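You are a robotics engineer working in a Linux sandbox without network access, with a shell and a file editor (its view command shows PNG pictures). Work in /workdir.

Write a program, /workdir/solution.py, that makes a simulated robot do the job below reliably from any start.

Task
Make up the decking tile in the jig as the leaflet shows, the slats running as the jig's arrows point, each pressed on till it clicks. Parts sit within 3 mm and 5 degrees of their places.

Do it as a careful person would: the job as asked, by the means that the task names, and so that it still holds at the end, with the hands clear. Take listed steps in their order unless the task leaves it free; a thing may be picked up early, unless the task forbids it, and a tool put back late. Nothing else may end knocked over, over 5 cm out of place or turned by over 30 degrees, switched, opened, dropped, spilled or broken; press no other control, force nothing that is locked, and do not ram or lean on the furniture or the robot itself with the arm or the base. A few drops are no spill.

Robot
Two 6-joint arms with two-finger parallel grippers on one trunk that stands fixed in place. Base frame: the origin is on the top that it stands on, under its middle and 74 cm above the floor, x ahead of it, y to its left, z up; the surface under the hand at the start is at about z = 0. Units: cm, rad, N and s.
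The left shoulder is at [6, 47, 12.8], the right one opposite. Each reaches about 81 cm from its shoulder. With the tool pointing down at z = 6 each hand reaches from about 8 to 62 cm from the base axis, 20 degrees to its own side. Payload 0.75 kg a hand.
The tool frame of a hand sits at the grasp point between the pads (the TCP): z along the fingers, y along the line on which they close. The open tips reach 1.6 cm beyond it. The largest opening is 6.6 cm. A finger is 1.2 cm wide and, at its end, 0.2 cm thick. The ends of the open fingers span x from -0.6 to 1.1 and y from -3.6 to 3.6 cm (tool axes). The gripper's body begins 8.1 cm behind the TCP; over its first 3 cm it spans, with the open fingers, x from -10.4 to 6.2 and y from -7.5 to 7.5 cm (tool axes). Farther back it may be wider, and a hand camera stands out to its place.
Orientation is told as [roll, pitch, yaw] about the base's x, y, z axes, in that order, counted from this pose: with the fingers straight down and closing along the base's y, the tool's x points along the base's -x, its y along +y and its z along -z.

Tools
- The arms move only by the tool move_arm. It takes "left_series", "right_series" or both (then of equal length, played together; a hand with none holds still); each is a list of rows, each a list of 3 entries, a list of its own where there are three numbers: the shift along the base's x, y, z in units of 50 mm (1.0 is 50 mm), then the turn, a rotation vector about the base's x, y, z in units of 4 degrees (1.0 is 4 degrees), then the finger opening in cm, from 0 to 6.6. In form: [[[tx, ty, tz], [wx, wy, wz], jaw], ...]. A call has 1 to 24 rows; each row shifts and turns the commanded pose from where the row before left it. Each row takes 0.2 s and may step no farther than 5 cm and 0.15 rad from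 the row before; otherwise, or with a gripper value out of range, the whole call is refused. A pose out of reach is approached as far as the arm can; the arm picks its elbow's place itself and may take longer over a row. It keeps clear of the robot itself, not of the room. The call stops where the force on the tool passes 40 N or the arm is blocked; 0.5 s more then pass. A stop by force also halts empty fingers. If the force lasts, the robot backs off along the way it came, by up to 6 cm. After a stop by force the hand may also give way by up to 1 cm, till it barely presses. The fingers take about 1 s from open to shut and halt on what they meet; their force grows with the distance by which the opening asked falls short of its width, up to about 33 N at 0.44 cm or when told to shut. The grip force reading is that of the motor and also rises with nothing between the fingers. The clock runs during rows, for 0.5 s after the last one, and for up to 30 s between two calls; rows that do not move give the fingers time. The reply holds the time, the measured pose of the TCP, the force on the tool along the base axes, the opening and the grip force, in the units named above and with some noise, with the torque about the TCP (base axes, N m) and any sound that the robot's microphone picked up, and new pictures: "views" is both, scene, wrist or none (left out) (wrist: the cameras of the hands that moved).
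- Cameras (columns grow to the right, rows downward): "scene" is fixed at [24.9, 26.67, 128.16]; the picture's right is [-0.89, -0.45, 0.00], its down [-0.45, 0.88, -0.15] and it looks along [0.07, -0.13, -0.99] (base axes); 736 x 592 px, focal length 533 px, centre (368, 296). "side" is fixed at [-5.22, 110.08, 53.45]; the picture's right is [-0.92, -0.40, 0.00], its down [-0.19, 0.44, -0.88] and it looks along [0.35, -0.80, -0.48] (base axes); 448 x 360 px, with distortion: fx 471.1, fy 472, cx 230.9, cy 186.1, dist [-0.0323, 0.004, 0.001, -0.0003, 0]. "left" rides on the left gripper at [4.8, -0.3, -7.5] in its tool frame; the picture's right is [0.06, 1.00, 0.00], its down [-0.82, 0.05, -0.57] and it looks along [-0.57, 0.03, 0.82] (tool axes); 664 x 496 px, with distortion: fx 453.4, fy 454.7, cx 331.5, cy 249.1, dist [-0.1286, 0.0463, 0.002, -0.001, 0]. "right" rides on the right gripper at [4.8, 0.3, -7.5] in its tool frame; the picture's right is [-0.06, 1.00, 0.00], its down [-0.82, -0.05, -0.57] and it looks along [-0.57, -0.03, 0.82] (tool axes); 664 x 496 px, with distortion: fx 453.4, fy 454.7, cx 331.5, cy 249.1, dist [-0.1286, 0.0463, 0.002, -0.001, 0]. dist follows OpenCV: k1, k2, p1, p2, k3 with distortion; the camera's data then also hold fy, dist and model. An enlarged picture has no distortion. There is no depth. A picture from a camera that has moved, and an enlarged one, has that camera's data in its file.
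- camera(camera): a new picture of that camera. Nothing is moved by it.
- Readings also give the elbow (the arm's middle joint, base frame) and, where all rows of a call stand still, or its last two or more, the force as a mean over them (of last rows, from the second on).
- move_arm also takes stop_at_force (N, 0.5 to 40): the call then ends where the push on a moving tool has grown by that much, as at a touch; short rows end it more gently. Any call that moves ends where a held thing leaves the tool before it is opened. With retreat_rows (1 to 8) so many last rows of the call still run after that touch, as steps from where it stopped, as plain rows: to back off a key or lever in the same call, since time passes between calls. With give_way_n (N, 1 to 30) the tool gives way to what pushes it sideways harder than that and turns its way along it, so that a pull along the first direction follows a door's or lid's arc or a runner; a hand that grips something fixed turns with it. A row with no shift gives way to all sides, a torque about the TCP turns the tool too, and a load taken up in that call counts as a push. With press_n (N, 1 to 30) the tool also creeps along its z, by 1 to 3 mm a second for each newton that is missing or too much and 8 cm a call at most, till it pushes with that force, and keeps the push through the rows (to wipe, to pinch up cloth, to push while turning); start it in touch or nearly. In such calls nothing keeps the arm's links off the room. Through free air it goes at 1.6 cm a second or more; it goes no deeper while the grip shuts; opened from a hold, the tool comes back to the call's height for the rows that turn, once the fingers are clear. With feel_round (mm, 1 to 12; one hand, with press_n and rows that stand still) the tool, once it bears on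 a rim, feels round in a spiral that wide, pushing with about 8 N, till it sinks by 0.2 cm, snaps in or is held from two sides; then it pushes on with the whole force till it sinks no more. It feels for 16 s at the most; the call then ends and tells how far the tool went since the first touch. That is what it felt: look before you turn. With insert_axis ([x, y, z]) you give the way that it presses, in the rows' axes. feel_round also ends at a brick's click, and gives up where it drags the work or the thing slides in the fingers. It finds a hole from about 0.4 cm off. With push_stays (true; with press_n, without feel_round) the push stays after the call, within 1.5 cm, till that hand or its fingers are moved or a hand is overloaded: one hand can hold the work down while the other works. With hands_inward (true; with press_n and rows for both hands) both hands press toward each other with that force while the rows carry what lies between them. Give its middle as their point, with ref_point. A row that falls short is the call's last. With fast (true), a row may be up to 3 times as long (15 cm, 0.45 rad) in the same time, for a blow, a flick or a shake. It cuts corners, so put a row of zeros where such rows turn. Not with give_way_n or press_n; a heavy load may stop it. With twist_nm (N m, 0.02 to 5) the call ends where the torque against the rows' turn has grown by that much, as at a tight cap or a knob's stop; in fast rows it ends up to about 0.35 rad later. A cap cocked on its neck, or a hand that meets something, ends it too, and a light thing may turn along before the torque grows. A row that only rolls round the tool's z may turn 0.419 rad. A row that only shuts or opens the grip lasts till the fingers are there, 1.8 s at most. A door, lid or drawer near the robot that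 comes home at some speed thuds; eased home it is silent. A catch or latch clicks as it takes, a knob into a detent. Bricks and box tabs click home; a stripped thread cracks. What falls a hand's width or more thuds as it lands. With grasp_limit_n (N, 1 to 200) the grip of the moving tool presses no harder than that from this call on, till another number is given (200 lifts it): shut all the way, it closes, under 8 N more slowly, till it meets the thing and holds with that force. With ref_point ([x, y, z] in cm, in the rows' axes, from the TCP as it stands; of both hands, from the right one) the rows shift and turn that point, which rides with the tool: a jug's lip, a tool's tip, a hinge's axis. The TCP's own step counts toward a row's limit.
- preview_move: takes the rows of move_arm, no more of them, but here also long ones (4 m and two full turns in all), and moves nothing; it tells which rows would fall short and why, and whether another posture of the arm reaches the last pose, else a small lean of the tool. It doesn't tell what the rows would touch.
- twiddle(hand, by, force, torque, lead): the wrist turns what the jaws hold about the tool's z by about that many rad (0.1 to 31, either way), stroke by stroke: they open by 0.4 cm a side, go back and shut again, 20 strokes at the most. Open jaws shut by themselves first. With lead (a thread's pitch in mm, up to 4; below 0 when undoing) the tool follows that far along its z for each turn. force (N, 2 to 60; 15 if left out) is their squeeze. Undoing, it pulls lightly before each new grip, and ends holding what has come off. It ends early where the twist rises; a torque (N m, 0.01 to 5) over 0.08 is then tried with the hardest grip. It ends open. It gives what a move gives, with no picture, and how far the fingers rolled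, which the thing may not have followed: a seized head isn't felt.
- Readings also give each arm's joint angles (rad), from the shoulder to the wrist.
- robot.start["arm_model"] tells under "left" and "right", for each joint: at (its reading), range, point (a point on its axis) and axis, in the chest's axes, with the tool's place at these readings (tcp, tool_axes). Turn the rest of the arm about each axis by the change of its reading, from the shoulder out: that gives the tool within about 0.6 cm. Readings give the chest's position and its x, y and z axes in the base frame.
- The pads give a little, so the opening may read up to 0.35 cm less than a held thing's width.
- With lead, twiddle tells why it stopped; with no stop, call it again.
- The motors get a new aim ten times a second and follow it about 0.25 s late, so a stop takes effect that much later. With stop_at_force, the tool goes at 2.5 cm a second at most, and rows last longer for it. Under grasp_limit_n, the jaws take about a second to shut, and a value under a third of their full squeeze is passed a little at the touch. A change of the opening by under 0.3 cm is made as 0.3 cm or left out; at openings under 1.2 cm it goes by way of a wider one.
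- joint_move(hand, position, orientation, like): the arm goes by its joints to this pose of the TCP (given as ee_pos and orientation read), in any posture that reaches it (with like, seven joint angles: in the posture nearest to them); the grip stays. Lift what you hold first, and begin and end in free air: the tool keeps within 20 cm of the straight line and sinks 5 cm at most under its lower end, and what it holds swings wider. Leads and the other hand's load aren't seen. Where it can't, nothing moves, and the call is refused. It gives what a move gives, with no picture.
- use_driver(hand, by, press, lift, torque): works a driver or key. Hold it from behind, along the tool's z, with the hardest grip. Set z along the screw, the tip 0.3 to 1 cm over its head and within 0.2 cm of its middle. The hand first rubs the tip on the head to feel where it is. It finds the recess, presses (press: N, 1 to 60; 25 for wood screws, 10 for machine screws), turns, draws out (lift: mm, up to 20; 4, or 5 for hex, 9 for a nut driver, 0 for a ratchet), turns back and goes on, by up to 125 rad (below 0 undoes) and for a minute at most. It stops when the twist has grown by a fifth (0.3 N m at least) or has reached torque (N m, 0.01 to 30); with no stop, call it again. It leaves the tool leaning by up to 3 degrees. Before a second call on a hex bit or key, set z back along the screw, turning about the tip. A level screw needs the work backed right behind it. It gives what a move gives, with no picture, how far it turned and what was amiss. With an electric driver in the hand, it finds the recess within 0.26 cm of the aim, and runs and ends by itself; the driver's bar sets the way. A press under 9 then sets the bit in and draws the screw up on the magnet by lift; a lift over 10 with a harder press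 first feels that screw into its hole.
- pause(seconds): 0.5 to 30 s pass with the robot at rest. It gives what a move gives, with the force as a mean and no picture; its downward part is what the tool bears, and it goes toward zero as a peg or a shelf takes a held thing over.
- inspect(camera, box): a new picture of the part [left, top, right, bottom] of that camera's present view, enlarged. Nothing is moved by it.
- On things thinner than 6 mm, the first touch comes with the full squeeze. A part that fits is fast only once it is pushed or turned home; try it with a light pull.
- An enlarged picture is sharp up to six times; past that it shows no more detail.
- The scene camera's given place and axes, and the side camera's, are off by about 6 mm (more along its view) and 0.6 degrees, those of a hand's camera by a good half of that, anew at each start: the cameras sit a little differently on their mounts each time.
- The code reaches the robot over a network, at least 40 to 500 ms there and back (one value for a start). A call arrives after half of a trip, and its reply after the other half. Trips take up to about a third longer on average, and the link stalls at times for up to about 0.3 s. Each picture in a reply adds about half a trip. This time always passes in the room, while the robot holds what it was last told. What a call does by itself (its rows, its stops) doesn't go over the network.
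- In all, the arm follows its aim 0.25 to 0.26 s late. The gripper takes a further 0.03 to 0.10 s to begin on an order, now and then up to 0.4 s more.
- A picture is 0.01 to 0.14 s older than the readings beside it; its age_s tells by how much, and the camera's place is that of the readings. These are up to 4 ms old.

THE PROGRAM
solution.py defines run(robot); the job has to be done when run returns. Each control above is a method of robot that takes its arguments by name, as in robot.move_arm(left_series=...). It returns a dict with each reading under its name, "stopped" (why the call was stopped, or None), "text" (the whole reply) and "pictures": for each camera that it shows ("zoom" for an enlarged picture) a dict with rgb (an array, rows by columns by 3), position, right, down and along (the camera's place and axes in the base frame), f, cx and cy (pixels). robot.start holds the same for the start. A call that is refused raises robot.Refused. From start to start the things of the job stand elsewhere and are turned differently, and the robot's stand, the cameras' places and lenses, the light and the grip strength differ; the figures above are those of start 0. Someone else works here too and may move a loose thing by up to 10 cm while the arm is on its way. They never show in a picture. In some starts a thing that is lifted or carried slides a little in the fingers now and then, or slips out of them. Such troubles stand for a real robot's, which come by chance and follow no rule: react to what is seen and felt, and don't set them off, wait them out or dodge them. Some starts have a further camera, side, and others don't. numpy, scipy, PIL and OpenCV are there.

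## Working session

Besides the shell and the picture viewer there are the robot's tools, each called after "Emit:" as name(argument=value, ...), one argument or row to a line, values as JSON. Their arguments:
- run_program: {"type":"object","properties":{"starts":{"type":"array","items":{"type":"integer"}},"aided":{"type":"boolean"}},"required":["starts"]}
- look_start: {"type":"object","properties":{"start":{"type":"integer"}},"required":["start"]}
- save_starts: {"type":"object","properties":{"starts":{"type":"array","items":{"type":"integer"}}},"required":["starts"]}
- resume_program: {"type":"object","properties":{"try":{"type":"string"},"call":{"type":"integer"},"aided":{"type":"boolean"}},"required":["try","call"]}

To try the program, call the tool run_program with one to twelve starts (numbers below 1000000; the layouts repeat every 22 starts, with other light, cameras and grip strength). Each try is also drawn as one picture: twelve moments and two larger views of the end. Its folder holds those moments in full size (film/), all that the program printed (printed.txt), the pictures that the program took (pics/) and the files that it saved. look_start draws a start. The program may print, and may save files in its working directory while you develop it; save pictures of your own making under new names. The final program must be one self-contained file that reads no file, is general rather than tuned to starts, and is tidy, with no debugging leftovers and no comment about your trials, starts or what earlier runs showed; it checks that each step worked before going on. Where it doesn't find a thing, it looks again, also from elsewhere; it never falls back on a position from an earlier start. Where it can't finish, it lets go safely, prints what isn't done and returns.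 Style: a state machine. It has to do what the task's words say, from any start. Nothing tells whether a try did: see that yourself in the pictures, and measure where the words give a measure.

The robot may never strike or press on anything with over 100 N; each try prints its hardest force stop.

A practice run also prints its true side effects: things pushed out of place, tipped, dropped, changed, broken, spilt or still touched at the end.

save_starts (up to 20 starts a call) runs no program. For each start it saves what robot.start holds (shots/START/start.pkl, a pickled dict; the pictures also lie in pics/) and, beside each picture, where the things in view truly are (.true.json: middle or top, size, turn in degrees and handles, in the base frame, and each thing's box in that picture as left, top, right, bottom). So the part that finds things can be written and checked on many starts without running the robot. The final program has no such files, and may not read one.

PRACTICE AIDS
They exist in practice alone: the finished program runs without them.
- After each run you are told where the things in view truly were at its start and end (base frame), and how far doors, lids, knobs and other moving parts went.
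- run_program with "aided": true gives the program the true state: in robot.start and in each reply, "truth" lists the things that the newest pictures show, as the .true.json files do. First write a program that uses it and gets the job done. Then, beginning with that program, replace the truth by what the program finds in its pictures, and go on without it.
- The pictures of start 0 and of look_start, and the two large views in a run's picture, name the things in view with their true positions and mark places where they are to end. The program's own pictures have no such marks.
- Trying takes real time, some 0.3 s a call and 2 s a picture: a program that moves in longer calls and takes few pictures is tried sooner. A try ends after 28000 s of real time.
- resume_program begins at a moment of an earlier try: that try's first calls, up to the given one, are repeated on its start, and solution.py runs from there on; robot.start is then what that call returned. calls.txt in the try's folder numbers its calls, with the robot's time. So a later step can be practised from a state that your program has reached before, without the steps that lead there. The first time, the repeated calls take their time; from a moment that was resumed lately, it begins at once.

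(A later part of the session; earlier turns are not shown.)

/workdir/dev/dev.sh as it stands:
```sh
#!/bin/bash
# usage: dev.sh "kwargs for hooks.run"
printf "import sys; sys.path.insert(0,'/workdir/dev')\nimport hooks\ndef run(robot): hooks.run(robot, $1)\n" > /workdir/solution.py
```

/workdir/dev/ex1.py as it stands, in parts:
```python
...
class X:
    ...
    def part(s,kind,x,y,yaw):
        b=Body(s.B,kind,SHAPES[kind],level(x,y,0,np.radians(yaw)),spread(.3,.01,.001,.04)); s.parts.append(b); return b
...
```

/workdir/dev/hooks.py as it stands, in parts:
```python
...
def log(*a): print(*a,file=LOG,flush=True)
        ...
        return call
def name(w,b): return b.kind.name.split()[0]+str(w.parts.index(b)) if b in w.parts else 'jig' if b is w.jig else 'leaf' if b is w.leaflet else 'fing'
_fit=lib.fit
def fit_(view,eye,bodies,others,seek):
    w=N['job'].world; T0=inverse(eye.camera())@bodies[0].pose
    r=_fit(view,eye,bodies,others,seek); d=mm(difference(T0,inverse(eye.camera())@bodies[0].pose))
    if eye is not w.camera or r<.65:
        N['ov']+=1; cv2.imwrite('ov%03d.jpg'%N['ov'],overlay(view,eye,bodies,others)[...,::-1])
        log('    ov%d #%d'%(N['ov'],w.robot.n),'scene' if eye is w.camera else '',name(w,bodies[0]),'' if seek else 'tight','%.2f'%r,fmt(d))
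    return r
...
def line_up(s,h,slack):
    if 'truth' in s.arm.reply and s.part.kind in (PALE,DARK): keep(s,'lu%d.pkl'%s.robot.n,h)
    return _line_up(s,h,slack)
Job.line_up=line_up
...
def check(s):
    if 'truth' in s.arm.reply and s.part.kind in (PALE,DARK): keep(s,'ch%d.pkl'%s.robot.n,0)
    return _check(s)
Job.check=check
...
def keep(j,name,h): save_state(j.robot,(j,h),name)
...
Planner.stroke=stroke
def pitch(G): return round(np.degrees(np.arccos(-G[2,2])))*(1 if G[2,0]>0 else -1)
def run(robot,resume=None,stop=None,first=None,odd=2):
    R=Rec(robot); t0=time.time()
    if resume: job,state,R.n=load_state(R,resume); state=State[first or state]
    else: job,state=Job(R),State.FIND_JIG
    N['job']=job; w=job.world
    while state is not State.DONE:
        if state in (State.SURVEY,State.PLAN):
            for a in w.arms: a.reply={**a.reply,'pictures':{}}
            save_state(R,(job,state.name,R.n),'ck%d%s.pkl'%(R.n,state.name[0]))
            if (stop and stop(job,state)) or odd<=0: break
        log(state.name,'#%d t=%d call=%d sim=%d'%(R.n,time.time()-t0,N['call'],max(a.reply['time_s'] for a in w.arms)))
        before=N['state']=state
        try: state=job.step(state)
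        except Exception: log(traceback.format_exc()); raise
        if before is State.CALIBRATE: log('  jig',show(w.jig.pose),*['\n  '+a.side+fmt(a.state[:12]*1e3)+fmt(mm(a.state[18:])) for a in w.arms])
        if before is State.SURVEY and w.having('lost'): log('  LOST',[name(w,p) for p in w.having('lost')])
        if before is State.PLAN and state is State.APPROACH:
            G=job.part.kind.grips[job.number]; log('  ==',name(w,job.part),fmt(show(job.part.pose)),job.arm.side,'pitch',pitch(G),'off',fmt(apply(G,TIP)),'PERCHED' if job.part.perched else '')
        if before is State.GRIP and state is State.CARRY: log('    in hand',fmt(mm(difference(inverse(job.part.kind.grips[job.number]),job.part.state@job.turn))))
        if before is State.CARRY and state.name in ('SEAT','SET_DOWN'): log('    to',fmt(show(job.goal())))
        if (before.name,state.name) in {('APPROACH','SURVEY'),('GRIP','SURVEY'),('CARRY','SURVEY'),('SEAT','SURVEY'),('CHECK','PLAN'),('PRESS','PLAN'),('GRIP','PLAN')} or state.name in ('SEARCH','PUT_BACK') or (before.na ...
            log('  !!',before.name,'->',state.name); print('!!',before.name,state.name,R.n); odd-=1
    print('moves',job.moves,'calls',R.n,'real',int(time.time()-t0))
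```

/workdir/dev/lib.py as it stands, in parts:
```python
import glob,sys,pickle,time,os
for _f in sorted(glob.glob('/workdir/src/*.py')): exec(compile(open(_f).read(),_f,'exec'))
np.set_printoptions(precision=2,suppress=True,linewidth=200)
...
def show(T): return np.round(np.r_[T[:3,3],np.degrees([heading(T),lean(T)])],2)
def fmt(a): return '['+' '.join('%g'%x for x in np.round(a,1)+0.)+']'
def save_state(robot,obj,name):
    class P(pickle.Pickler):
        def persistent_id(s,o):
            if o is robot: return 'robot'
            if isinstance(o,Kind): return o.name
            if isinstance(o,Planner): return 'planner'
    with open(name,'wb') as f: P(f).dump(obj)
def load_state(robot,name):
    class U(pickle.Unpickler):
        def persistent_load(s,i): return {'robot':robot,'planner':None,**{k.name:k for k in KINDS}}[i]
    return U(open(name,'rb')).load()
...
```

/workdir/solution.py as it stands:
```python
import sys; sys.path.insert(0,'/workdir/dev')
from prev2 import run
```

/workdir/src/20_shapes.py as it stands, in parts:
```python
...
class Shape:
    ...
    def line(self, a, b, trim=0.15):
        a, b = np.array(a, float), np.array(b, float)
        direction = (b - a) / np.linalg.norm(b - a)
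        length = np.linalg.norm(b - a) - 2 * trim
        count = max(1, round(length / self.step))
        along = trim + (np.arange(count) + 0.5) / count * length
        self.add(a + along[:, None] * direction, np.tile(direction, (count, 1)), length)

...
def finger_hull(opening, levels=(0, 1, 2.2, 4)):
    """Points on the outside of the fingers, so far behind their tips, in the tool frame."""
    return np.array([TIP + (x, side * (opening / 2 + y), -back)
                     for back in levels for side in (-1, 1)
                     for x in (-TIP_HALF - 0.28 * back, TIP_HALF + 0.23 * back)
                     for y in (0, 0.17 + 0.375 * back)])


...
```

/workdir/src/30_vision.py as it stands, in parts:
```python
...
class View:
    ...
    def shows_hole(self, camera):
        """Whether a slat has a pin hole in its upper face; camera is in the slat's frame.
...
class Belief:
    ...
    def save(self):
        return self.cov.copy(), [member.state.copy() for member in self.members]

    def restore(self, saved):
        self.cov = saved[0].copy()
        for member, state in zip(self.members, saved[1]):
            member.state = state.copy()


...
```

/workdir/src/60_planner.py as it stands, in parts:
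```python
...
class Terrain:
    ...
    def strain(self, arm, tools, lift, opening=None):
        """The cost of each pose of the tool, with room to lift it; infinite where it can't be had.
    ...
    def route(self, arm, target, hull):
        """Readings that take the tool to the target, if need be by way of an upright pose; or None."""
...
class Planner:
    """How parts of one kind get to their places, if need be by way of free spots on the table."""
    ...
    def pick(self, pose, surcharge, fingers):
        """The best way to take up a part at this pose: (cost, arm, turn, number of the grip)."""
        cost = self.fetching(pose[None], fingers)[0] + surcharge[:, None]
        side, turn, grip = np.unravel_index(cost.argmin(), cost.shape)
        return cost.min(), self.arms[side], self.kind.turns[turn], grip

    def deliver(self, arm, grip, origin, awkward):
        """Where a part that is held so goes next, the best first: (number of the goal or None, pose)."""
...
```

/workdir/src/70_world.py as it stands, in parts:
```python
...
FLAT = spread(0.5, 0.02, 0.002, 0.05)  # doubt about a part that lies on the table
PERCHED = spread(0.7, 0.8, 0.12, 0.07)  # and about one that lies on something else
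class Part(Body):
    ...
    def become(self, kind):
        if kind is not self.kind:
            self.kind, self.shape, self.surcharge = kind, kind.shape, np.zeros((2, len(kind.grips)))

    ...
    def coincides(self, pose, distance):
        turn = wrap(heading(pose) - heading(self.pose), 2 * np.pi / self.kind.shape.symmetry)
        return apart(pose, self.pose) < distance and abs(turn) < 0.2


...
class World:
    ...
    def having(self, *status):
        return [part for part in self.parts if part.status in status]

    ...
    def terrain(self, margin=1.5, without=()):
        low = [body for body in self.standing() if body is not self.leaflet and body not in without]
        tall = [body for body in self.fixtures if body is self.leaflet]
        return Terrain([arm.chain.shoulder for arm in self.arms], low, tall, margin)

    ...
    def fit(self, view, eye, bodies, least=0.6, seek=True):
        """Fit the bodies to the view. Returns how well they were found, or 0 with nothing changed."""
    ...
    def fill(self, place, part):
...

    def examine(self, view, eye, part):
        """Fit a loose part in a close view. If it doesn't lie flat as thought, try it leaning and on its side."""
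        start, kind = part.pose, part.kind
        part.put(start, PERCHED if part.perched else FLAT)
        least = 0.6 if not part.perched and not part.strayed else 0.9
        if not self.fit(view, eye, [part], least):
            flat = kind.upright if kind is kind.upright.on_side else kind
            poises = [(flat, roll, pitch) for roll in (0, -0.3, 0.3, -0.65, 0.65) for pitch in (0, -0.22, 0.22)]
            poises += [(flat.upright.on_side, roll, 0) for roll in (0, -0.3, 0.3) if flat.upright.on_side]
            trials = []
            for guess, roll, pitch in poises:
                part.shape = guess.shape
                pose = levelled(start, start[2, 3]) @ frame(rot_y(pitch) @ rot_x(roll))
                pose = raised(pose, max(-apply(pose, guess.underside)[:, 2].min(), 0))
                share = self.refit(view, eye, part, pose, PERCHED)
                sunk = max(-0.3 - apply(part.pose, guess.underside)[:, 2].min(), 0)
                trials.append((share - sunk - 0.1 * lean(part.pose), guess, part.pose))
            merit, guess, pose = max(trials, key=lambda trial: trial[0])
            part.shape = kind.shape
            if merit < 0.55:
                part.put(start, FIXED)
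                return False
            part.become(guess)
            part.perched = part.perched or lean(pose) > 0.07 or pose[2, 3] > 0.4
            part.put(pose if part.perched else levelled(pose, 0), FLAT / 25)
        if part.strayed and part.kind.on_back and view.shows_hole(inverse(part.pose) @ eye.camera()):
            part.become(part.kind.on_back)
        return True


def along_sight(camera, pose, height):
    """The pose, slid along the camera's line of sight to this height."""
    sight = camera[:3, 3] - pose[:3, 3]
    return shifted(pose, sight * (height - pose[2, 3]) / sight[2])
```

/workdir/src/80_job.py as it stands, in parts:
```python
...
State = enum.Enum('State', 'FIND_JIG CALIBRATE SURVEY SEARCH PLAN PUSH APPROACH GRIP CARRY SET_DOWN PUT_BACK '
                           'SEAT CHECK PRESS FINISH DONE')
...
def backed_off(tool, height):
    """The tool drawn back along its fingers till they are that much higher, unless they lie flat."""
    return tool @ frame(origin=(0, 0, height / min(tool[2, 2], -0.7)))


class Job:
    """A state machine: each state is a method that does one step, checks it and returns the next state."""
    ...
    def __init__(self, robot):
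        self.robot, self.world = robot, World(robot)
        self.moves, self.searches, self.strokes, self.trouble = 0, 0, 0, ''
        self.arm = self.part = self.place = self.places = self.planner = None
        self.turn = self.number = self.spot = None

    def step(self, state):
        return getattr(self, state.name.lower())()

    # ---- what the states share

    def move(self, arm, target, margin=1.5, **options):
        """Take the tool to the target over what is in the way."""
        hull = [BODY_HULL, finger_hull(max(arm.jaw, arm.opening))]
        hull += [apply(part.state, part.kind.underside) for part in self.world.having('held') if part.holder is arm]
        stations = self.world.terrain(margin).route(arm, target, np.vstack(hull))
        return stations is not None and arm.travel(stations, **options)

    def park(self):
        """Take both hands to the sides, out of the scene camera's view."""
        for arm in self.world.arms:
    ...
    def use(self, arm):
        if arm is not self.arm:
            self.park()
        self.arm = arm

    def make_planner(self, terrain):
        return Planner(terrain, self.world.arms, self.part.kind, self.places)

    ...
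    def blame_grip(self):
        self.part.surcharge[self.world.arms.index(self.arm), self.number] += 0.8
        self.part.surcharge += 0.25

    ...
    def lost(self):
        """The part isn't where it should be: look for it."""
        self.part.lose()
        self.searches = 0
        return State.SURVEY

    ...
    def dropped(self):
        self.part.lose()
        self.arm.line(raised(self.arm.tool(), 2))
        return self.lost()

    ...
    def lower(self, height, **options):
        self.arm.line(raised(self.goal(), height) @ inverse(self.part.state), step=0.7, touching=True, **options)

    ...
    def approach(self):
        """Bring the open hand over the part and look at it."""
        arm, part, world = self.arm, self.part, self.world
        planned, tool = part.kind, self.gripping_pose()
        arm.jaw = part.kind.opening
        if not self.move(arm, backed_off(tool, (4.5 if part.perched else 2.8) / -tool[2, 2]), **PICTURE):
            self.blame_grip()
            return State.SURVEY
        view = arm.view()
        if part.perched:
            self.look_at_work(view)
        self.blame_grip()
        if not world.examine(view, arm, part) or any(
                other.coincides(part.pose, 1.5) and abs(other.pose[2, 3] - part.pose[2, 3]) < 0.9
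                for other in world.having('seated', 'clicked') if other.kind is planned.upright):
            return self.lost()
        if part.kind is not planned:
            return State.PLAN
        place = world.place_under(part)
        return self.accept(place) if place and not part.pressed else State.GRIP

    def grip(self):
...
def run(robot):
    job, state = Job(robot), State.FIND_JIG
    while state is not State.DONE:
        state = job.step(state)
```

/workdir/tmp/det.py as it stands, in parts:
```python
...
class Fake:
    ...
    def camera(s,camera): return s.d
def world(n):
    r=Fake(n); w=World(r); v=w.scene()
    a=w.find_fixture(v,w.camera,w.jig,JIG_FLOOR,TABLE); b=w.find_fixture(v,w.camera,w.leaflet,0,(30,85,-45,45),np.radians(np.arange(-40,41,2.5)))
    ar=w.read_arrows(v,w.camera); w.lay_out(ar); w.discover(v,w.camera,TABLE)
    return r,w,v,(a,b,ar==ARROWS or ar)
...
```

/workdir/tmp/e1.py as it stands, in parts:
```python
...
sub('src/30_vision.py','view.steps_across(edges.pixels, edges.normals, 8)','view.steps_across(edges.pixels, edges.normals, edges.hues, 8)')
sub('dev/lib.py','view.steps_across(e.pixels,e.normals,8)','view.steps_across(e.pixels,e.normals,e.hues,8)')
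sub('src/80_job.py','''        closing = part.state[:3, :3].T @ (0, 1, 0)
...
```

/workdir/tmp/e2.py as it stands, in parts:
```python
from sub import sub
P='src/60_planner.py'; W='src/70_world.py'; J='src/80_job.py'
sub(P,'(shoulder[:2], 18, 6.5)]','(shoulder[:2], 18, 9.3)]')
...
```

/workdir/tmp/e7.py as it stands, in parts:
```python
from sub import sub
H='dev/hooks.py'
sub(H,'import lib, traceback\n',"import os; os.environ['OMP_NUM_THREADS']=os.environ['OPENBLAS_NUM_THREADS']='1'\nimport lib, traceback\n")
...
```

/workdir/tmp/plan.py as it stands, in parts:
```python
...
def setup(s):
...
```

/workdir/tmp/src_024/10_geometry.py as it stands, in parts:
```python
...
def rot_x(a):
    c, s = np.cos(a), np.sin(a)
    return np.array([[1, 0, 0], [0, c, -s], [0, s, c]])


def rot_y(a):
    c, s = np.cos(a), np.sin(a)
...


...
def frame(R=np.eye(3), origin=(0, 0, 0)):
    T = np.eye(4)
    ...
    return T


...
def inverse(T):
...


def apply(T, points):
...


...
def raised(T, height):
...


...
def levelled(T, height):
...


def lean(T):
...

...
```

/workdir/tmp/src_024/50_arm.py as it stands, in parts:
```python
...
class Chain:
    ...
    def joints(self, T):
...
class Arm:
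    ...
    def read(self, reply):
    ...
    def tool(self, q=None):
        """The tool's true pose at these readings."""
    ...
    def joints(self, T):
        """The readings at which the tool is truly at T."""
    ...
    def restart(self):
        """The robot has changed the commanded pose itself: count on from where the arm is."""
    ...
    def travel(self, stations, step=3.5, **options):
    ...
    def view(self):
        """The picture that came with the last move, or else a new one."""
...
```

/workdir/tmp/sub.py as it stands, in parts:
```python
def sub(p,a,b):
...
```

```bash
cd /workdir/tmp; cat > e3.py <<'E'
from sub import sub
P='src/60_planner.py'; W='src/70_world.py'; J='src/80_job.py'
s=open('/workdir/'+W).read(); i=s.index('    def examine('); k=s.index('def along_sight')
s=s[:i]+'''    def examine(self, view, eye, part):
        """Fit a loose part in a close view. One that has fallen may lean, or lie on its side or its back."""
        start = levelled(part.pose, part.pose[2, 3])
        part.put(part.pose, PERCHED if part.perched else FLAT)
        if not self.fit(view, eye, [part], 0.9 if part.perched or part.strayed else 0.6):
            merit, kind, pose = max(self.poises(view, eye, part, start), key=lambda trial: trial[0])
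            if merit < 0.55:
                return False
            part.become(kind)
            part.perched = lean(pose) > 0.07 or pose[2, 3] > 0.5
            part.put(*((pose, PERCHED / 9) if part.perched else (levelled(pose, 0), FLAT)))
            if not self.fit(view, eye, [part], 0.55):
                return False
        if part.strayed and part.kind.on_back and view.shows_hole(inverse(part.pose) @ eye.camera()):
            part.become(part.kind.on_back)
        return True

    def poises(self, view, eye, part, start):
        """Try the ways in which a part may lie near this level pose: (merit, kind, pose) of each."""
        side = part.kind.upright.on_side
        flat = part.kind.upright if part.kind is side else part.kind
        guesses = [(flat, roll, pitch) for roll in (0, -0.3, 0.3, -0.65, 0.65) for pitch in (0, -0.22, 0.22)]
        guesses += [(side, roll, 0) for roll in (0, -0.3, 0.3) if side]
        saved = self.belief.save()
        for kind, roll, pitch in guesses:
            pose = start @ frame(rot_y(pitch) @ rot_x(roll))
            part.shape = kind.shape
            part.put(raised(pose, max(-apply(pose, kind.underside)[:, 2].min(), 0)), PERCHED)
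            share, pose = self.fit(view, eye, [part]), part.pose
            part.shape = part.kind.shape
            self.belief.restore(saved)
            sunk = max(-0.3 - apply(pose, kind.underside)[:, 2].min(), 0)
            yield share - sunk - 0.1 * lean(pose), kind, pose


'''+s[k:]
open('/workdir/'+W,'w').write(s)
sub(J,'''        self.blame_grip()
        if not world.examine(view, arm, part) or any(
                other.coincides(part.pose, 1.5) and abs(other.pose[2, 3] - part.pose[2, 3]) < 0.9
                for other in world.having('seated', 'clicked') if other.kind is planned.upright):
            return self.lost()
        if part.kind is not planned:
            return State.PLAN
''','''        seen = world.examine(view, arm, part)
        if part.kind is not planned:
            return State.PLAN
        if not seen or any(other.coincides(part.pose, 1.5) and abs(other.pose[2, 3] - part.pose[2, 3]) < 0.9
                           for other in world.having('seated', 'clicked') if other.kind is part.kind):
            self.blame_grip()
            return self.lost()
''')
sub(J,'''    def step(self, state):
        return getattr(self, state.name.lower())()
''','''    def step(self, state):
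        try:
            return getattr(self, state.name.lower())()
        except self.robot.Refused as refusal:
            self.refusals += 1
            self.trouble = f'the robot refused a call ({refusal})'
            for arm in self.world.arms:
                arm.restart()
            if self.refusals > 6:
                return self.report()
            if self.world.having('held'):
                return State.PUT_BACK
            return State.SURVEY if self.refusals < 4 and self.moves else State.FINISH
''')
sub(J,'self.moves, self.searches, self.strokes, self.trouble = 0, 0, 0, \'\'','self.moves = self.searches = self.strokes = self.refusals = 0\n        self.trouble = \'\'')
sub(J,'''        self.park()
        missing = collections''','''        self.park()
        return self.report()

    def report(self):
        missing = collections''')
H='dev/hooks.py'
sub(H,"def name(w,b): return b.kind.name.split()[0]+str(w.parts.index(b))","def name(w,b): return b.kind.name.split()[0]+str(w.parts.index(b))+('' if b.kind is b.kind.upright else 'BACK' if b.kind is b.kind.upright.on_back else 'SIDE')")
sub(H,"    if eye is not w.camera or r<.65:","    if (eye is not w.camera or r<.65) and not N.get('quiet'):")
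sub(H,"def pitch(G):",'''_poises=World.poises
def poises(s,*a):
    N['quiet']=1; r=list(_poises(s,*a)); N['quiet']=0
    log('    poises',*['%.2f%s'%(m,'S' if k is k.upright.on_side else '')+fmt(show(p)) for m,k,p in sorted(r,key=lambda t:-t[0])[:3]])
    if max(t[0] for t in r)<.8: save_state(s.robot,(N['job'],a[0]),'po%d.pkl'%s.robot.n)
    return r
World.poises=poises
_carry=Job.carry
def carry(j):
    rng=N['rng']; p,a=j.part,j.arm
    if rng.random()>=N['drop']*(1 if p.kind in (PALE,DARK) else .5) or p.kind is not p.kind.upright or N.get('last') is p: return _carry(j)
    N['last']=p; g=inverse(p.state); w=j.world
    pose=j.planner.deliver(a,g,p.pose,0)[0][1]; hull=np.vstack([BODY_HULL,finger_hull(4),apply(p.state,p.kind.underside)])
    st=w.terrain().route(a,raised(pose,p.kind.hover)@g,hull)
    if not st: return _carry(j)
    d=np.array([np.abs((a.tool(q)@p.state)[:2,3]-w.jig.pose[:2,3]).max() for q in st]); k=rng.choice(len(st),p=(lambda x:x/x.sum())(np.where(d<19,1,.25)))
    a.travel(st[:k+1]); roll=0
    if p.kind in (PALE,DARK) and rng.random()<N['roll']:
        roll=rng.choice([-1,1])*rng.uniform(.7,1.2); T=raised(p.pose,2.5)@frame(rot_x(roll))@g
        if np.isfinite(w.terrain().strain(a,T[None],0)[0]): a.line(raised(a.tool(),2.5)); a.travel([a.joints(T)])
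        else: roll=0
    log('  >> DROP',name(w,p),fmt(show(p.pose))); a.grip(6.6); a.line(backed_off(a.tool(),3))
    return j.dropped()
Job.carry=carry
def pitch(G):''')
sub(H,"def run(robot,resume=None,stop=None,first=None,odd=2):","def run(robot,resume=None,stop=None,first=None,odd=2,drop=0,roll=.5):\n    N.update(drop=drop,roll=roll,rng=np.random.default_rng(sum(map(ord,os.getcwd()))))")
sub('dev/lib.py',"if isinstance(o,Kind): return o.name","if isinstance(o,Kind): return o.name+('' if o is o.upright else '/on_back' if o is o.upright.on_back else '/on_side')")
sub('dev/lib.py',"**{k.name:k for k in KINDS}}","**{k.name:k for k in KINDS},**{k.name+'/'+v:getattr(k,v) for k in (PALE,DARK) for v in ('on_back','on_side')}}")
sub(H,"    if 'truth' in s.arm.reply and s.part.kind in (PALE,DARK): keep(s,'lu%d.pkl'%s.robot.n,h)\n","")
sub(H,"    if 'truth' in s.arm.reply and s.part.kind in (PALE,DARK): keep(s,'ch%d.pkl'%s.robot.n,0)\n","")
E
python e3.py; cat det.py | head -40; cat > t7.py <<'E'
from plan import *
import resource
for s in (0,4,5,16,19):
    w=setup(s)
    for a in w.arms: a.q=a.joints(park(a))
    for kind in (JOINER,MAT):
        for p in [p for p in w.parts if p.kind is kind]: w.fill([q for q in w.places if q.kind is kind][0],p)
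    p=[p for p in w.parts if p.kind is PALE][0]; places=[q for q in w.places if q.kind is PALE]; te=w.terrain()
    for k in (PALE.on_back,PALE.on_side):
      for p in [p for p in w.parts if p.kind is PALE][:2]:
        t=time.time(); pl=Planner(te,w.arms,k,places); c,a,turn,g=pl.pick(p.pose,np.zeros((2,len(k.grips))),True)
        if not np.isfinite(c): print(s,'none'); continue
        G=k.grips[g]; i,D=pl.deliver(a,G,p.pose@turn,k.awkward[g])[0]; a.q=a.joints(raised(p.pose@turn@G,2.6))
        r=te.route(a,raised(D,k.hover)@G,np.r_[BODY_HULL,finger_hull(4),apply(inverse(G),k.underside)])
        print(s,len(pl.goals),'%.1f'%c,fmt(show(p.pose)),a.side,pitch(G),fmt(apply(G,TIP)),i,fmt(show(D)),fmt(a.joints(D@G)),r and len(r),'%.1fs'%(time.time()-t))
print(resource.getrusage(0).ru_maxrss/1e3)
E
python t7.py
```

```text
import sys,json; sys.path.insert(0,'/workdir/dev')
from lib import *
K={'corner joiner':JOINER,'tile mat':MAT,'dark slat':DARK,'pale slat':PALE}
class Fake:
    def __init__(s,n):
        s.start=pickle.load(open(f'/workdir/shots/{n}/start.pkl','rb')); s.d=pickle.load(open(f'/workdir/surv/{n}.pkl','rb'))
        s.truth=[(K[t['name']],level(*t['centre'][:2],0,np.radians(t['yaw']))) for t in s.d['truth']]
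    def camera(s,camera): return s.d
def world(n):
    r=Fake(n); w=World(r); v=w.scene()
    a=w.find_fixture(v,w.camera,w.jig,JIG_FLOOR,TABLE); b=w.find_fixture(v,w.camera,w.leaflet,0,(30,85,-45,45),np.radians(np.arange(-40,41,2.5)))
    ar=w.read_arrows(v,w.camera); w.lay_out(ar); w.discover(v,w.camera,TABLE)
    return r,w,v,(a,b,ar==ARROWS or ar)
if __name__=='__main__':
  for s in list(map(int,sys.argv[1:])) or range(20):
    t=time.time(); r,w,v,ok=world(s); t=time.time()-t
    err=[min(apart(T,p.pose) for p in w.having('loose') if p.kind is k) for k,T in r.truth]
    n=len(w.having('loose')); t2=time.time(); w.confirm(v)
    print(s,ok,show(w.jig.pose),show(w.leaflet.pose),n,len(w.having('loose')),sum(p.perched for p in w.parts),'err %.2f  %.1fs %.1fs'%(max(err),t,time.time()-t2))
    w.robot=None
    for a in w.arms: a.robot=None; a.reply=None
    pickle.dump(([(KINDS.index(p.kind),p.pose) for p in w.parts],w.jig.pose,w.leaflet.pose),open(f'/workdir/surv/w{s}.pkl','wb'))
0 432 3.2 [51.9 -11.7 0 84.1 0] right -44 [0 0 0.6] 404 [60 -31.6 6.3 90 108] [-0.1 0.9 1.1 1.1 1.5 1.2] 31 1.3s
0 432 3.5 [5 -24.5 0 45.1 0] right -44 [0 0 0.6] 142 [22.1 -42.2 6.3 -157.5 108] [0.3 0.4 2 0 1.8 0] 33 1.2s
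0 432 0.6 [51.9 -11.7 0 84.1 0] right 15 [0 0 2.6] 194 [30 -30 0.6 -90 38] [0.3 0.4 1.9 0.4 1.5 1.8] 15 1.1s
0 432 3.0 [5 -24.5 0 45.1 0] right -40 [0 0 2.8] 138 [25.7 -43.2 0.6 -135 38] [0.1 0.4 2 0 1.7 2.2] 42 1.0s
4 none
4 455 3.8 [44.7 -13 0 68 0] right -38 [-3 0 0.6] 392 [57.2 -39.6 6.3 67.5 108] [-0.3 0.6 1.7 1.4 1.3 0.9] 33 1.1s
4 none
4 455 0.3 [44.7 -13 0 68 0] right 0 [0 0 2.5] 184 [25.2 -44 0.6 67.5 38] [-0.1 0.2 2.2 0.2 1.4 -1.3] 24 1.0s
5 421 5.0 [55.5 1.4 0 89 0] right -38 [-3 0 0.6] 360 [50 -31.6 6.3 90 108] [-0.1 0.6 1.7 1.2 1.5 0.9] 36 1.1s
5 421 3.2 [41.8 -33.7 0 102.5 0] right -44 [0 0 0.6] 262 [35.3 -37.1 6.3 112.5 108] [-0.2 0.4 2 0.8 1.6 0.6] 25 1.1s
5 421 4.3 [55.5 1.4 0 89 0] right -40 [-3 0 2.8] None [17.5 15 0 112.5 0] [1.2 0.7 1.4 0.7 0.7 -1.2] 17 1.0s
5 421 0.3 [41.8 -33.7 0 102.5 0] right 0 [0 0 2.5] 262 [35.2 -43.5 0.6 112.5 38] [0.2 0.5 1.7 -0.1 1.6 -1.7] 10 0.9s
16 635 4.1 [52.9 -24.7 0 55.2 0] right -38 [-3 0 0.6] 35 [1.6 -25 6.3 -180 108] [0.9 0.2 2.4 0.8 1.6 0.4] 27 1.5s
16 635 4.1 [41.6 -24.9 0 93.6 0] right -38 [-3 0 0.6] 35 [1.6 -25 6.3 -180 108] [0.9 0.2 2.4 0.8 1.6 0.4] 30 1.4s
16 635 0.5 [52.9 -24.7 0 55.2 0] right 0 [0 0 2.5] 85 [10.7 14.3 0.6 45 38] [1.3 0.8 1.2 0.7 1 0.2] 25 1.4s
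16 635 0.5 [41.6 -24.9 0 93.6 0] right 0 [0 0 2.5] 85 [10.7 14.3 0.6 45 38] [1.3 0.8 1.2 0.7 1 0.2] 26 1.3s
19 319 3.3 [36 -12.6 0 73.9 0] right -44 [0 0 0.6] 86 [30 -39.1 6.3 90 108] [-0.5 0.2 2.4 0.9 1.4 0.5] 31 0.9s
19 319 3.3 [29 -10.6 0 91.4 0] right -44 [0 0 0.6] 86 [30 -39.1 6.3 90 108] [-0.5 0.2 2.4 0.9 1.4 0.5] 32 0.9s
19 319 0.2 [36 -12.6 0 73.9 0] right 0 [0 0 2.5] 86 [27.5 -45 0.6 90 38] [0.1 0.3 2 0 1.5 -1.5] 23 0.8s
19 319 0.2 [29 -10.6 0 91.4 0] right 0 [0 0 2.5] 86 [27.5 -45 0.6 90 38] [0.1 0.3 2 0 1.5 -1.5] 24 0.8s
293.064
```

```bash
cd /workdir; dev/dev.sh "stop=lambda j,s: j.moves>=42, odd=22, drop=.45, roll=.55"
```

```text
(no output)
```

Emit:
run_program(
  starts=[7,9,10,12,13,15,17,19],
  aided=true,
)

```text
start 7: the program ran to its end; ended at 742 s after 210 calls; force stops 0; side effects: none; picture: runs/026_start7/film.png
truly, at the start (base frame, cm): corner joiner middle [61.2, 33.6, 0.9], turned 109.0 degrees; tile mat middle [26.4, 51.4, 1.1], turned -86.0 degrees; tile mat middle [15.3, 25.9, 1.1], turned -157.0 degrees; tile mat middle [36.5, 34.7, 1.1], turned -101.0 degrees; tile mat middle [50.0, 54.3, 1.1], turned 53.0 degrees; dark slat middle [20.0, -17.3, 0.9], turned 12.0 degrees; pale slat middle [29.5, -33.0, 0.9], turned -80.0 degrees; dark slat middle [36.2, -31.4, 0.9], turned -90.0 degrees; dark slat middle [54.6, -16.3, 0.9], turned -86.0 degrees; pale slat middle [48.9, -13.5, 0.9], turned -90.0 degrees; dark slat middle [14.2, -30.1, 0.9], turned -26.0 degrees; dark slat middle [13.2, 0.1, 0.9], turned -9.0 degrees; pale slat middle [41.8, -11.0, 0.9], turned -89.0 degrees; dark slat middle [42.2, -26.6, 0.9], turned -87.0 degrees; dark slat middle [66.8, -27.7, 0.9], turned 155.0 degrees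; pale slat middle [35.5, -11.5, 0.9], turned 81.0 degrees
truly, at the end (base frame, cm): corner joiner middle [37.5, 10.0, 1.8], turned 91.0 degrees; tile mat middle [31.3, 16.3, 2.5], turned -90.0 degrees; tile mat middle [29.8, 14.3, 4.7], turned 144.0 degrees; tile mat middle [31.4, 3.6, 2.5], turned 180.0 degrees; tile mat middle [43.8, 16.3, 2.5], turned 0.0 degrees; dark slat middle [20.0, -17.3, 0.9], turned 12.0 degrees; pale slat middle [29.5, -33.0, 0.9], turned -80.0 degrees; dark slat middle [36.2, -31.4, 0.9], turned -90.0 degrees; dark slat middle [54.6, -16.3, 0.9], turned -86.0 degrees; pale slat middle [48.9, -13.5, 0.9], turned -90.0 degrees; dark slat middle [14.2, -30.1, 0.9], turned -26.0 degrees; dark slat middle [13.2, 0.1, 0.9], turned -9.0 degrees; pale slat middle [41.8, -11.0, 0.9], turned -89.0 degrees; dark slat middle [42.2, -26.6, 0.9], turned -87.0 degrees; dark slat middle [66.8, -27.7, 0.9], turned 155.0 degrees; pale slat middle [35.5, -11.5, 0.9], turned 81.0 degrees
!! CARRY SURVEY 72
!! CARRY SURVEY 123
!! APPROACH SURVEY 128
!! APPROACH SURVEY 133
!! APPROACH SURVEY 138
!! APPROACH SURVEY 143
!! APPROACH SURVEY 149
!! APPROACH SURVEY 154
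!! APPROACH SURVEY 159
!! APPROACH SURVEY 164
!! APPROACH SURVEY 170
!! APPROACH SURVEY 175
!! APPROACH SURVEY 180
!! APPROACH SURVEY 185
!! APPROACH SURVEY 191
!! APPROACH SURVEY 196
!! APPROACH SURVEY 201
!! APPROACH SURVEY 207
Not done, since a mat is out of reach. Still to be fitted: 1 x mat, 4 x pale slat, 8 x dark slat
moves 26 calls 210 real 736

start 9: the program ran to its end; ended at 1490 s after 604 calls; force stops 0; side effects: none; picture: runs/026_start9/film.png
truly, at the start (base frame, cm): corner joiner middle [60.6, 37.2, 0.9], turned 53.0 degrees; tile mat middle [27.2, 51.8, 1.1], turned -160.0 degrees; tile mat middle [14.8, 28.2, 1.1], turned 15.0 degrees; tile mat middle [45.3, 33.3, 1.1], turned -99.0 degrees; tile mat middle [50.6, 51.8, 1.1], turned -138.0 degrees; dark slat middle [13.2, -2.1, 0.9], turned 129.0 degrees; pale slat middle [27.7, -33.7, 0.9], turned -97.0 degrees; dark slat middle [35.9, -31.0, 0.9], turned 87.0 degrees; dark slat middle [54.9, -15.6, 0.9], turned -88.0 degrees; pale slat middle [49.3, -14.1, 0.9], turned -93.0 degrees; dark slat middle [10.7, -26.3, 0.9], turned -176.0 degrees; dark slat middle [24.9, -16.7, 0.9], turned -117.0 degrees; pale slat middle [41.9, -10.1, 0.9], turned -81.0 degrees; dark slat middle [42.6, -29.4, 0.9], turned -99.0 degrees; dark slat middle [70.5, -24.8, 0.9], turned -143.0 degrees; pale slat middle [34.4, -12.0, 0.9], turned -82.0 degrees
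truly, at the end (base frame, cm): corner joiner middle [37.5, 10.0, 1.8], turned -1.0 degrees; tile mat middle [43.9, 16.3, 2.5], turned -180.0 degrees; tile mat middle [31.3, 3.6, 2.5], turned 0.0 degrees; tile mat middle [43.8, 3.6, 2.5], turned 90.0 degrees; tile mat middle [31.4, 16.3, 2.5], turned -90.0 degrees; dark slat middle [13.2, -2.1, 0.9], turned 129.0 degrees; pale slat middle [43.9, 16.3, 3.8], turned 0.0 degrees; dark slat middle [27.3, 16.3, 3.8], turned 90.0 degrees; dark slat middle [54.9, -15.6, 0.9], turned -88.0 degrees; pale slat middle [31.4, 16.3, 3.8], turned -90.0 degrees; dark slat middle [39.7, 3.6, 3.8], turned 90.0 degrees; dark slat middle [31.3, -0.5, 3.8], turned 0.0 degrees; pale slat middle [43.8, 3.6, 3.8], turned -90.0 degrees; dark slat middle [35.5, 16.3, 3.8], turned -90.0 degrees; dark slat middle [70.5, -24.8, 0.9], turned -143.0 degrees; pale slat middle [31.3, 3.6, 3.8], turned 0.0 degrees
!! CARRY SURVEY 38
!! GRIP SURVEY 47
!! GRIP SURVEY 56
!! GRIP SURVEY 65
!! GRIP SURVEY 74
!! GRIP SURVEY 84
!! GRIP SURVEY 93
!! GRIP SURVEY 102
!! GRIP SURVEY 111
!! GRIP SURVEY 121
!! GRIP SURVEY 130
!! GRIP SURVEY 139
!! GRIP SURVEY 148
!! CARRY SURVEY 288
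!! CARRY SURVEY 367
!! CARRY SURVEY 504
!! CARRY SURVEY 567
!! APPROACH SURVEY 573
!! GRIP PLAN 584
moves 42 calls 604 real 1782

start 10: the program ran to its end; ended at 753 s after 214 calls; force stops 0; side effects: none; picture: runs/026_start10/film.png
truly, at the start (base frame, cm): corner joiner middle [61.3, 35.2, 0.9], turned -80.0 degrees; tile mat middle [23.9, 46.5, 1.1], turned -98.0 degrees; tile mat middle [12.6, 27.6, 1.1], turned -152.0 degrees; tile mat middle [42.2, 34.6, 1.1], turned -101.0 degrees; tile mat middle [42.7, 55.7, 1.1], turned 166.0 degrees; dark slat middle [14.6, 9.7, 0.9], turned 127.0 degrees; pale slat middle [29.8, -32.7, 0.9], turned -87.0 degrees; dark slat middle [36.4, -29.3, 0.9], turned -90.0 degrees; dark slat middle [54.9, -13.6, 0.9], turned -94.0 degrees; pale slat middle [48.3, -10.9, 0.9], turned -85.0 degrees; dark slat middle [8.8, -26.7, 0.9], turned -57.0 degrees; dark slat middle [24.9, -15.8, 0.9], turned -33.0 degrees; pale slat middle [42.0, -11.0, 0.9], turned -86.0 degrees; dark slat middle [42.7, -24.7, 0.9], turned -86.0 degrees; dark slat middle [60.6, -27.9, 0.9], turned 179.0 degrees; pale slat middle [34.9, -13.2, 0.9], turned -85.0 degrees
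truly, at the end (base frame, cm): corner joiner middle [37.6, 9.9, 1.8], turned -90.0 degrees; tile mat middle [31.3, 3.7, 2.5], turned 180.0 degrees; tile mat middle [29.6, 13.9, 4.7], turned 142.0 degrees; tile mat middle [31.4, 16.2, 2.5], turned -90.0 degrees; tile mat middle [43.9, 16.2, 2.5], turned 180.0 degrees; dark slat middle [14.6, 9.7, 0.9], turned 127.0 degrees; pale slat middle [29.8, -32.7, 0.9], turned -87.0 degrees; dark slat middle [36.4, -29.3, 0.9], turned -90.0 degrees; dark slat middle [54.9, -13.6, 0.9], turned -94.0 degrees; pale slat middle [48.3, -10.9, 0.9], turned -85.0 degrees; dark slat middle [8.8, -26.7, 0.9], turned -57.0 degrees; dark slat middle [24.9, -15.8, 0.9], turned -33.0 degrees; pale slat middle [42.0, -11.0, 0.9], turned -86.0 degrees; dark slat middle [42.7, -24.7, 0.9], turned -86.0 degrees; dark slat middle [60.6, -27.9, 0.9], turned 179.0 degrees; pale slat middle [34.9, -13.2, 0.9], turned -85.0 degrees
!! CARRY SURVEY 39
!! CARRY SURVEY 128
!! APPROACH SURVEY 133
!! APPROACH SURVEY 138
!! APPROACH SURVEY 143
!! APPROACH SURVEY 148
!! APPROACH SURVEY 154
!! APPROACH SURVEY 159
!! APPROACH SURVEY 164
!! APPROACH SURVEY 169
!! APPROACH SURVEY 175
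!! APPROACH SURVEY 180
!! APPROACH SURVEY 185
!! APPROACH SURVEY 190
!! APPROACH SURVEY 196
!! APPROACH SURVEY 201
!! APPROACH SURVEY 206
!! APPROACH SURVEY 211
Not done, since a mat is out of reach. Still to be fitted: 1 x mat, 4 x pale slat, 8 x dark slat
moves 26 calls 214 real 770

start 12: the program ran to its end; ended at 1180 s after 470 calls; force stops 1, the hardest at 40 N; side effects: none; picture: runs/026_start12/film.png
truly, at the start (base frame, cm): corner joiner middle [58.1, 39.0, 0.9], turned -81.0 degrees; tile mat middle [23.7, 56.6, 1.1], turned 174.0 degrees; tile mat middle [10.2, 23.1, 1.1], turned 55.0 degrees; tile mat middle [30.4, 33.0, 1.1], turned -68.0 degrees; tile mat middle [50.7, 53.1, 1.1], turned -154.0 degrees; dark slat middle [19.9, -9.4, 0.9], turned 126.0 degrees; pale slat middle [29.7, -31.2, 0.9], turned -91.0 degrees; dark slat middle [36.3, -24.1, 0.9], turned -86.0 degrees; dark slat middle [52.3, -11.4, 0.9], turned -90.0 degrees; pale slat middle [63.5, -22.1, 0.9], turned 35.0 degrees; dark slat middle [20.2, -27.6, 0.9], turned -100.0 degrees; dark slat middle [31.5, -10.3, 0.9], turned 119.0 degrees; pale slat middle [43.7, -14.2, 0.9], turned -105.0 degrees; dark slat middle [43.4, -29.3, 0.9], turned -89.0 degrees; dark slat middle [47.8, -44.2, 0.9], turned -152.0 degrees; pale slat middle [6.9, -22.1, 0.9], turned -57.0 degrees
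truly, at the end (base frame, cm): corner joiner middle [37.4, 10.1, 1.8], turned -90.0 degrees; tile mat middle [31.2, 3.7, 2.5], turned -180.0 degrees; tile mat middle [43.6, 3.9, 2.5], turned -90.0 degrees; tile mat middle [31.3, 16.3, 2.5], turned -90.0 degrees; tile mat middle [43.8, 16.4, 2.5], turned 180.0 degrees; dark slat middle [19.9, -9.4, 0.9], turned 126.0 degrees; pale slat middle [43.8, 16.4, 3.8], turned 0.0 degrees; dark slat middle [36.3, -24.1, 0.9], turned -86.0 degrees; dark slat middle [52.3, -11.4, 0.9], turned -90.0 degrees; pale slat middle [43.6, 3.9, 3.8], turned 90.0 degrees; dark slat middle [31.2, -0.4, 3.8], turned -180.0 degrees; dark slat middle [39.5, 3.9, 3.8], turned 90.0 degrees; pale slat middle [31.2, 3.7, 3.8], turned 0.0 degrees; dark slat middle [42.4, 7.8, 5.6], turned -8.0 degrees; dark slat middle [31.2, 7.8, 3.8], turned 180.0 degrees; pale slat middle [31.3, 16.3, 3.8], turned -90.0 degrees
!! CARRY SURVEY 60
!! CARRY SURVEY 135
!! CHECK PLAN 173
!! CARRY SURVEY 262
!! CHECK PLAN 388
!! CARRY SURVEY 410
!! CARRY SURVEY 464
Not done, since a dark slat is out of reach. Still to be fitted: 4 x dark slat
moves 28 calls 470 real 1483

start 13: the program ran to its end; ended at 1693 s after 683 calls; force stops 0; side effects: none; picture: runs/026_start13/film.png
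truly, at the start (base frame, cm): corner joiner middle [56.0, 36.5, 0.9], turned 30.0 degrees; tile mat middle [24.2, 58.8, 1.1], turned 129.0 degrees; tile mat middle [22.5, 30.1, 1.1], turned 105.0 degrees; tile mat middle [42.8, 33.0, 1.1], turned -178.0 degrees; tile mat middle [57.4, 52.1, 1.1], turned 85.0 degrees; dark slat middle [13.7, -12.5, 0.9], turned 161.0 degrees; pale slat middle [29.0, -35.3, 0.9], turned 105.0 degrees; dark slat middle [36.5, -29.6, 0.9], turned -83.0 degrees; dark slat middle [55.5, -13.5, 0.9], turned -92.0 degrees; pale slat middle [63.3, -24.7, 0.9], turned 72.0 degrees; dark slat middle [13.1, -27.0, 0.9], turned 95.0 degrees; dark slat middle [30.8, -13.4, 0.9], turned -95.0 degrees; pale slat middle [41.2, -12.2, 0.9], turned -31.0 degrees; dark slat middle [42.5, -28.1, 0.9], turned 89.0 degrees; dark slat middle [54.5, -28.8, 0.9], turned -90.0 degrees; pale slat middle [14.2, 6.4, 0.9], turned -58.0 degrees
truly, at the end (base frame, cm): corner joiner middle [37.6, 10.0, 1.8], turned 0.0 degrees; tile mat middle [43.9, 16.2, 2.5], turned 180.0 degrees; tile mat middle [31.4, 3.6, 2.5], turned 180.0 degrees; tile mat middle [43.8, 3.7, 2.5], turned -90.0 degrees; tile mat middle [31.4, 16.3, 2.5], turned 90.0 degrees; dark slat middle [31.4, 7.7, 3.8], turned 180.0 degrees; pale slat middle [31.4, 16.3, 3.8], turned 90.0 degrees; dark slat middle [35.5, 16.3, 3.8], turned 90.0 degrees; dark slat middle [40.0, 4.2, 5.6], turned -80.0 degrees; pale slat middle [43.8, 3.7, 3.8], turned 90.0 degrees; dark slat middle [31.4, -0.5, 3.8], turned 180.0 degrees; dark slat middle [27.3, 16.3, 3.8], turned -90.0 degrees; pale slat middle [31.4, 3.6, 3.8], turned 0.0 degrees; dark slat middle [43.9, 12.1, 3.8], turned 0.0 degrees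; dark slat middle [21.0, 0.5, 0.9], turned -88.0 degrees; pale slat middle [43.9, 16.2, 3.8], turned 180.0 degrees
!! CARRY SURVEY 153
!! CARRY SURVEY 192
!! APPROACH SURVEY 197
!! CARRY SURVEY 213
!! CARRY SURVEY 265
!! SET_DOWN SURVEY 325
!! CARRY SURVEY 339
!! CARRY SURVEY 363
!! CARRY SURVEY 392
!! CARRY SURVEY 467
!! GRIP SURVEY 477
!! CARRY SURVEY 493
!! CARRY SURVEY 570
!! GRIP SURVEY 617
!! GRIP SURVEY 628
!! GRIP SURVEY 639
!! CARRY SURVEY 663
!! CARRY SURVEY 679
moves 42 calls 683 real 2146

start 15: the program ran to its end; ended at 1496 s after 596 calls; force stops 0; side effects: none; picture: runs/026_start15/film.png
truly, at the start (base frame, cm): corner joiner middle [63.5, 41.4, 0.9], turned 37.0 degrees; tile mat middle [28.0, 51.4, 1.1], turned -167.0 degrees; tile mat middle [15.4, 27.6, 1.1], turned 14.0 degrees; tile mat middle [36.4, 31.8, 1.1], turned 20.0 degrees; tile mat middle [48.5, 55.4, 1.1], turned -4.0 degrees; dark slat middle [23.6, -10.3, 0.9], turned 80.0 degrees; pale slat middle [28.3, -33.6, 0.9], turned -90.0 degrees; dark slat middle [35.8, -27.1, 0.9], turned -91.0 degrees; dark slat middle [50.4, -10.6, 0.9], turned -79.0 degrees; pale slat middle [42.0, -14.6, 0.9], turned 84.0 degrees; dark slat middle [16.8, -30.7, 0.9], turned -169.0 degrees; dark slat middle [4.0, -10.0, 0.9], turned 166.0 degrees; pale slat middle [64.5, -29.1, 0.9], turned 82.0 degrees; dark slat middle [42.4, -28.9, 0.9], turned -94.0 degrees; dark slat middle [57.4, -25.6, 0.9], turned -86.0 degrees; pale slat middle [35.0, -10.8, 0.9], turned -87.0 degrees
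truly, at the end (base frame, cm): corner joiner middle [37.5, 10.0, 1.8], turned -1.0 degrees; tile mat middle [31.2, 3.7, 2.5], turned 180.0 degrees; tile mat middle [43.6, 3.6, 2.5], turned -90.0 degrees; tile mat middle [31.3, 16.2, 2.5], turned -90.0 degrees; tile mat middle [43.8, 16.3, 2.5], turned 0.0 degrees; dark slat middle [31.1, -0.4, 3.8], turned 0.0 degrees; pale slat middle [31.3, 16.2, 3.8], turned 90.0 degrees; dark slat middle [27.2, 16.2, 3.8], turned -90.0 degrees; dark slat middle [43.8, 20.4, 3.8], turned 0.0 degrees; pale slat middle [43.6, 3.6, 3.8], turned 90.0 degrees; dark slat middle [39.5, 3.6, 3.8], turned 90.0 degrees; dark slat middle [47.7, 3.6, 3.8], turned 90.0 degrees; pale slat middle [43.8, 16.3, 3.8], turned -180.0 degrees; dark slat middle [35.4, 16.2, 3.8], turned -90.0 degrees; dark slat middle [43.8, 12.2, 3.8], turned 0.0 degrees; pale slat middle [31.2, 3.7, 3.8], turned 0.0 degrees
!! CARRY SURVEY 73
!! CARRY SURVEY 113
!! CARRY SURVEY 216
!! CARRY SURVEY 314
!! CARRY SURVEY 349
!! CARRY SURVEY 397
!! CARRY SURVEY 537
!! CHECK PLAN 555
The tile is made up, and every slat has clicked.
moves 31 calls 596 real 1804

start 17: the program ran to its end; ended at 1858 s after 698 calls; force stops 0; side effects: none; picture: runs/026_start17/film.png
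truly, at the start (base frame, cm): corner joiner middle [53.6, 22.1, 0.9], turned 96.0 degrees; tile mat middle [29.3, 46.9, 1.1], turned -134.0 degrees; tile mat middle [25.5, 21.3, 1.1], turned 76.0 degrees; tile mat middle [41.8, 21.8, 1.1], turned -97.0 degrees; tile mat middle [63.3, 37.6, 1.1], turned -137.0 degrees; dark slat middle [23.6, -22.2, 0.9], turned -92.0 degrees; pale slat middle [16.7, -14.8, 0.9], turned 105.0 degrees; dark slat middle [33.1, -36.5, 0.9], turned 43.0 degrees; dark slat middle [62.8, -26.1, 0.9], turned -4.0 degrees; pale slat middle [50.2, -23.2, 0.9], turned 82.0 degrees; dark slat middle [13.8, -29.6, 0.9], turned -36.0 degrees; dark slat middle [29.4, -23.4, 0.9], turned -92.0 degrees; pale slat middle [66.8, -37.2, 0.9], turned 78.0 degrees; dark slat middle [42.8, -35.7, 0.9], turned -88.0 degrees; dark slat middle [57.5, -38.9, 0.9], turned -100.0 degrees; pale slat middle [42.2, -20.9, 0.9], turned -80.0 degrees
truly, at the end (base frame, cm): corner joiner middle [37.5, -0.1, 1.8], turned 90.0 degrees; tile mat middle [31.3, 6.1, 2.5], turned -90.0 degrees; tile mat middle [31.2, -6.4, 2.5], turned 0.0 degrees; tile mat middle [43.8, 6.0, 2.5], turned 180.0 degrees; tile mat middle [43.7, -6.4, 2.5], turned -90.0 degrees; dark slat middle [43.8, 10.1, 3.8], turned 180.0 degrees; pale slat middle [31.3, 6.1, 3.8], turned 90.0 degrees; dark slat middle [31.2, -2.3, 3.8], turned -180.0 degrees; dark slat middle [47.8, -6.4, 3.8], turned 90.0 degrees; pale slat middle [43.7, -6.4, 3.8], turned 90.0 degrees; dark slat middle [31.2, -10.5, 3.8], turned 0.0 degrees; dark slat middle [35.4, 6.1, 3.8], turned 89.0 degrees; pale slat middle [43.8, 6.0, 3.8], turned 180.0 degrees; dark slat middle [39.6, -6.4, 3.8], turned -90.0 degrees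; dark slat middle [43.8, 1.9, 3.8], turned 180.0 degrees; pale slat middle [31.2, -6.4, 3.8], turned 0.0 degrees
!! CARRY SURVEY 132
!! CARRY SURVEY 217
!! CARRY SURVEY 255
!! SET_DOWN SURVEY 277
!! CARRY SURVEY 308
!! CARRY SURVEY 384
!! CARRY SURVEY 464
!! CARRY SURVEY 502
!! CARRY SURVEY 574
!! SET_DOWN SURVEY 594
!! SET_DOWN SURVEY 672
moves 42 calls 698 real 2597

start 19: the program ran to its end; ended at 1673 s after 676 calls; force stops 0; side effects: none; picture: runs/026_start19/film.png
truly, at the start (base frame, cm): corner joiner middle [51.7, 37.6, 0.9], turned 0.0 degrees; tile mat middle [23.0, 54.7, 1.1], turned -139.0 degrees; tile mat middle [-0.5, 25.9, 1.1], turned 53.0 degrees; tile mat middle [25.8, 35.5, 1.1], turned -86.0 degrees; tile mat middle [48.9, 50.4, 1.1], turned 8.0 degrees; dark slat middle [3.2, -11.8, 0.9], turned -2.0 degrees; pale slat middle [19.1, -33.3, 0.9], turned -98.0 degrees; dark slat middle [25.2, -28.1, 0.9], turned -92.0 degrees; dark slat middle [61.5, -28.0, 0.9], turned 90.0 degrees; pale slat middle [36.0, -12.5, 0.9], turned -106.0 degrees; dark slat middle [-2.2, -23.6, 0.9], turned -75.0 degrees; dark slat middle [16.2, -10.7, 0.9], turned -74.0 degrees; pale slat middle [49.6, -22.4, 0.9], turned -2.0 degrees; dark slat middle [32.4, -29.0, 0.9], turned -99.0 degrees; dark slat middle [53.5, -32.2, 0.9], turned -92.0 degrees; pale slat middle [29.0, -10.5, 0.9], turned -88.0 degrees
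truly, at the end (base frame, cm): corner joiner middle [27.5, 10.0, 1.8], turned 1.0 degrees; tile mat middle [33.7, 3.8, 2.5], turned -91.0 degrees; tile mat middle [21.2, 3.6, 2.5], turned 180.0 degrees; tile mat middle [21.3, 16.3, 2.5], turned -90.0 degrees; tile mat middle [33.8, 16.3, 2.5], turned 0.0 degrees; dark slat middle [21.2, 7.7, 3.8], turned 180.0 degrees; pale slat middle [21.3, 16.3, 3.8], turned -90.0 degrees; dark slat middle [21.2, -0.4, 3.9], turned 180.0 degrees; dark slat middle [17.2, 16.3, 3.8], turned 90.0 degrees; pale slat middle [33.7, 3.8, 3.8], turned 90.0 degrees; dark slat middle [-2.2, -23.6, 0.9], turned -75.0 degrees; dark slat middle [25.4, 16.3, 3.8], turned -90.0 degrees; pale slat middle [33.8, 16.3, 3.8], turned 0.0 degrees; dark slat middle [29.6, 3.9, 3.8], turned 89.0 degrees; dark slat middle [37.8, 3.8, 3.8], turned -90.0 degrees; pale slat middle [21.2, 3.6, 3.8], turned 180.0 degrees
!! CHECK PLAN 38
!! GRIP PLAN 47
!! APPROACH SURVEY 52
!! CARRY SURVEY 65
!! CARRY SURVEY 99
!! CARRY SURVEY 129
!! CARRY SURVEY 274
!! CARRY SURVEY 313
!! SET_DOWN SURVEY 347
!! CARRY SURVEY 407
!! GRIP PLAN 421
!! SET_DOWN SURVEY 435
!! SET_DOWN SURVEY 453
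!! CARRY SURVEY 515
!! CARRY SURVEY 621
!! GRIP PLAN 636
!! APPROACH SURVEY 641
!! GRIP SURVEY 651
moves 42 calls 676 real 2282
```

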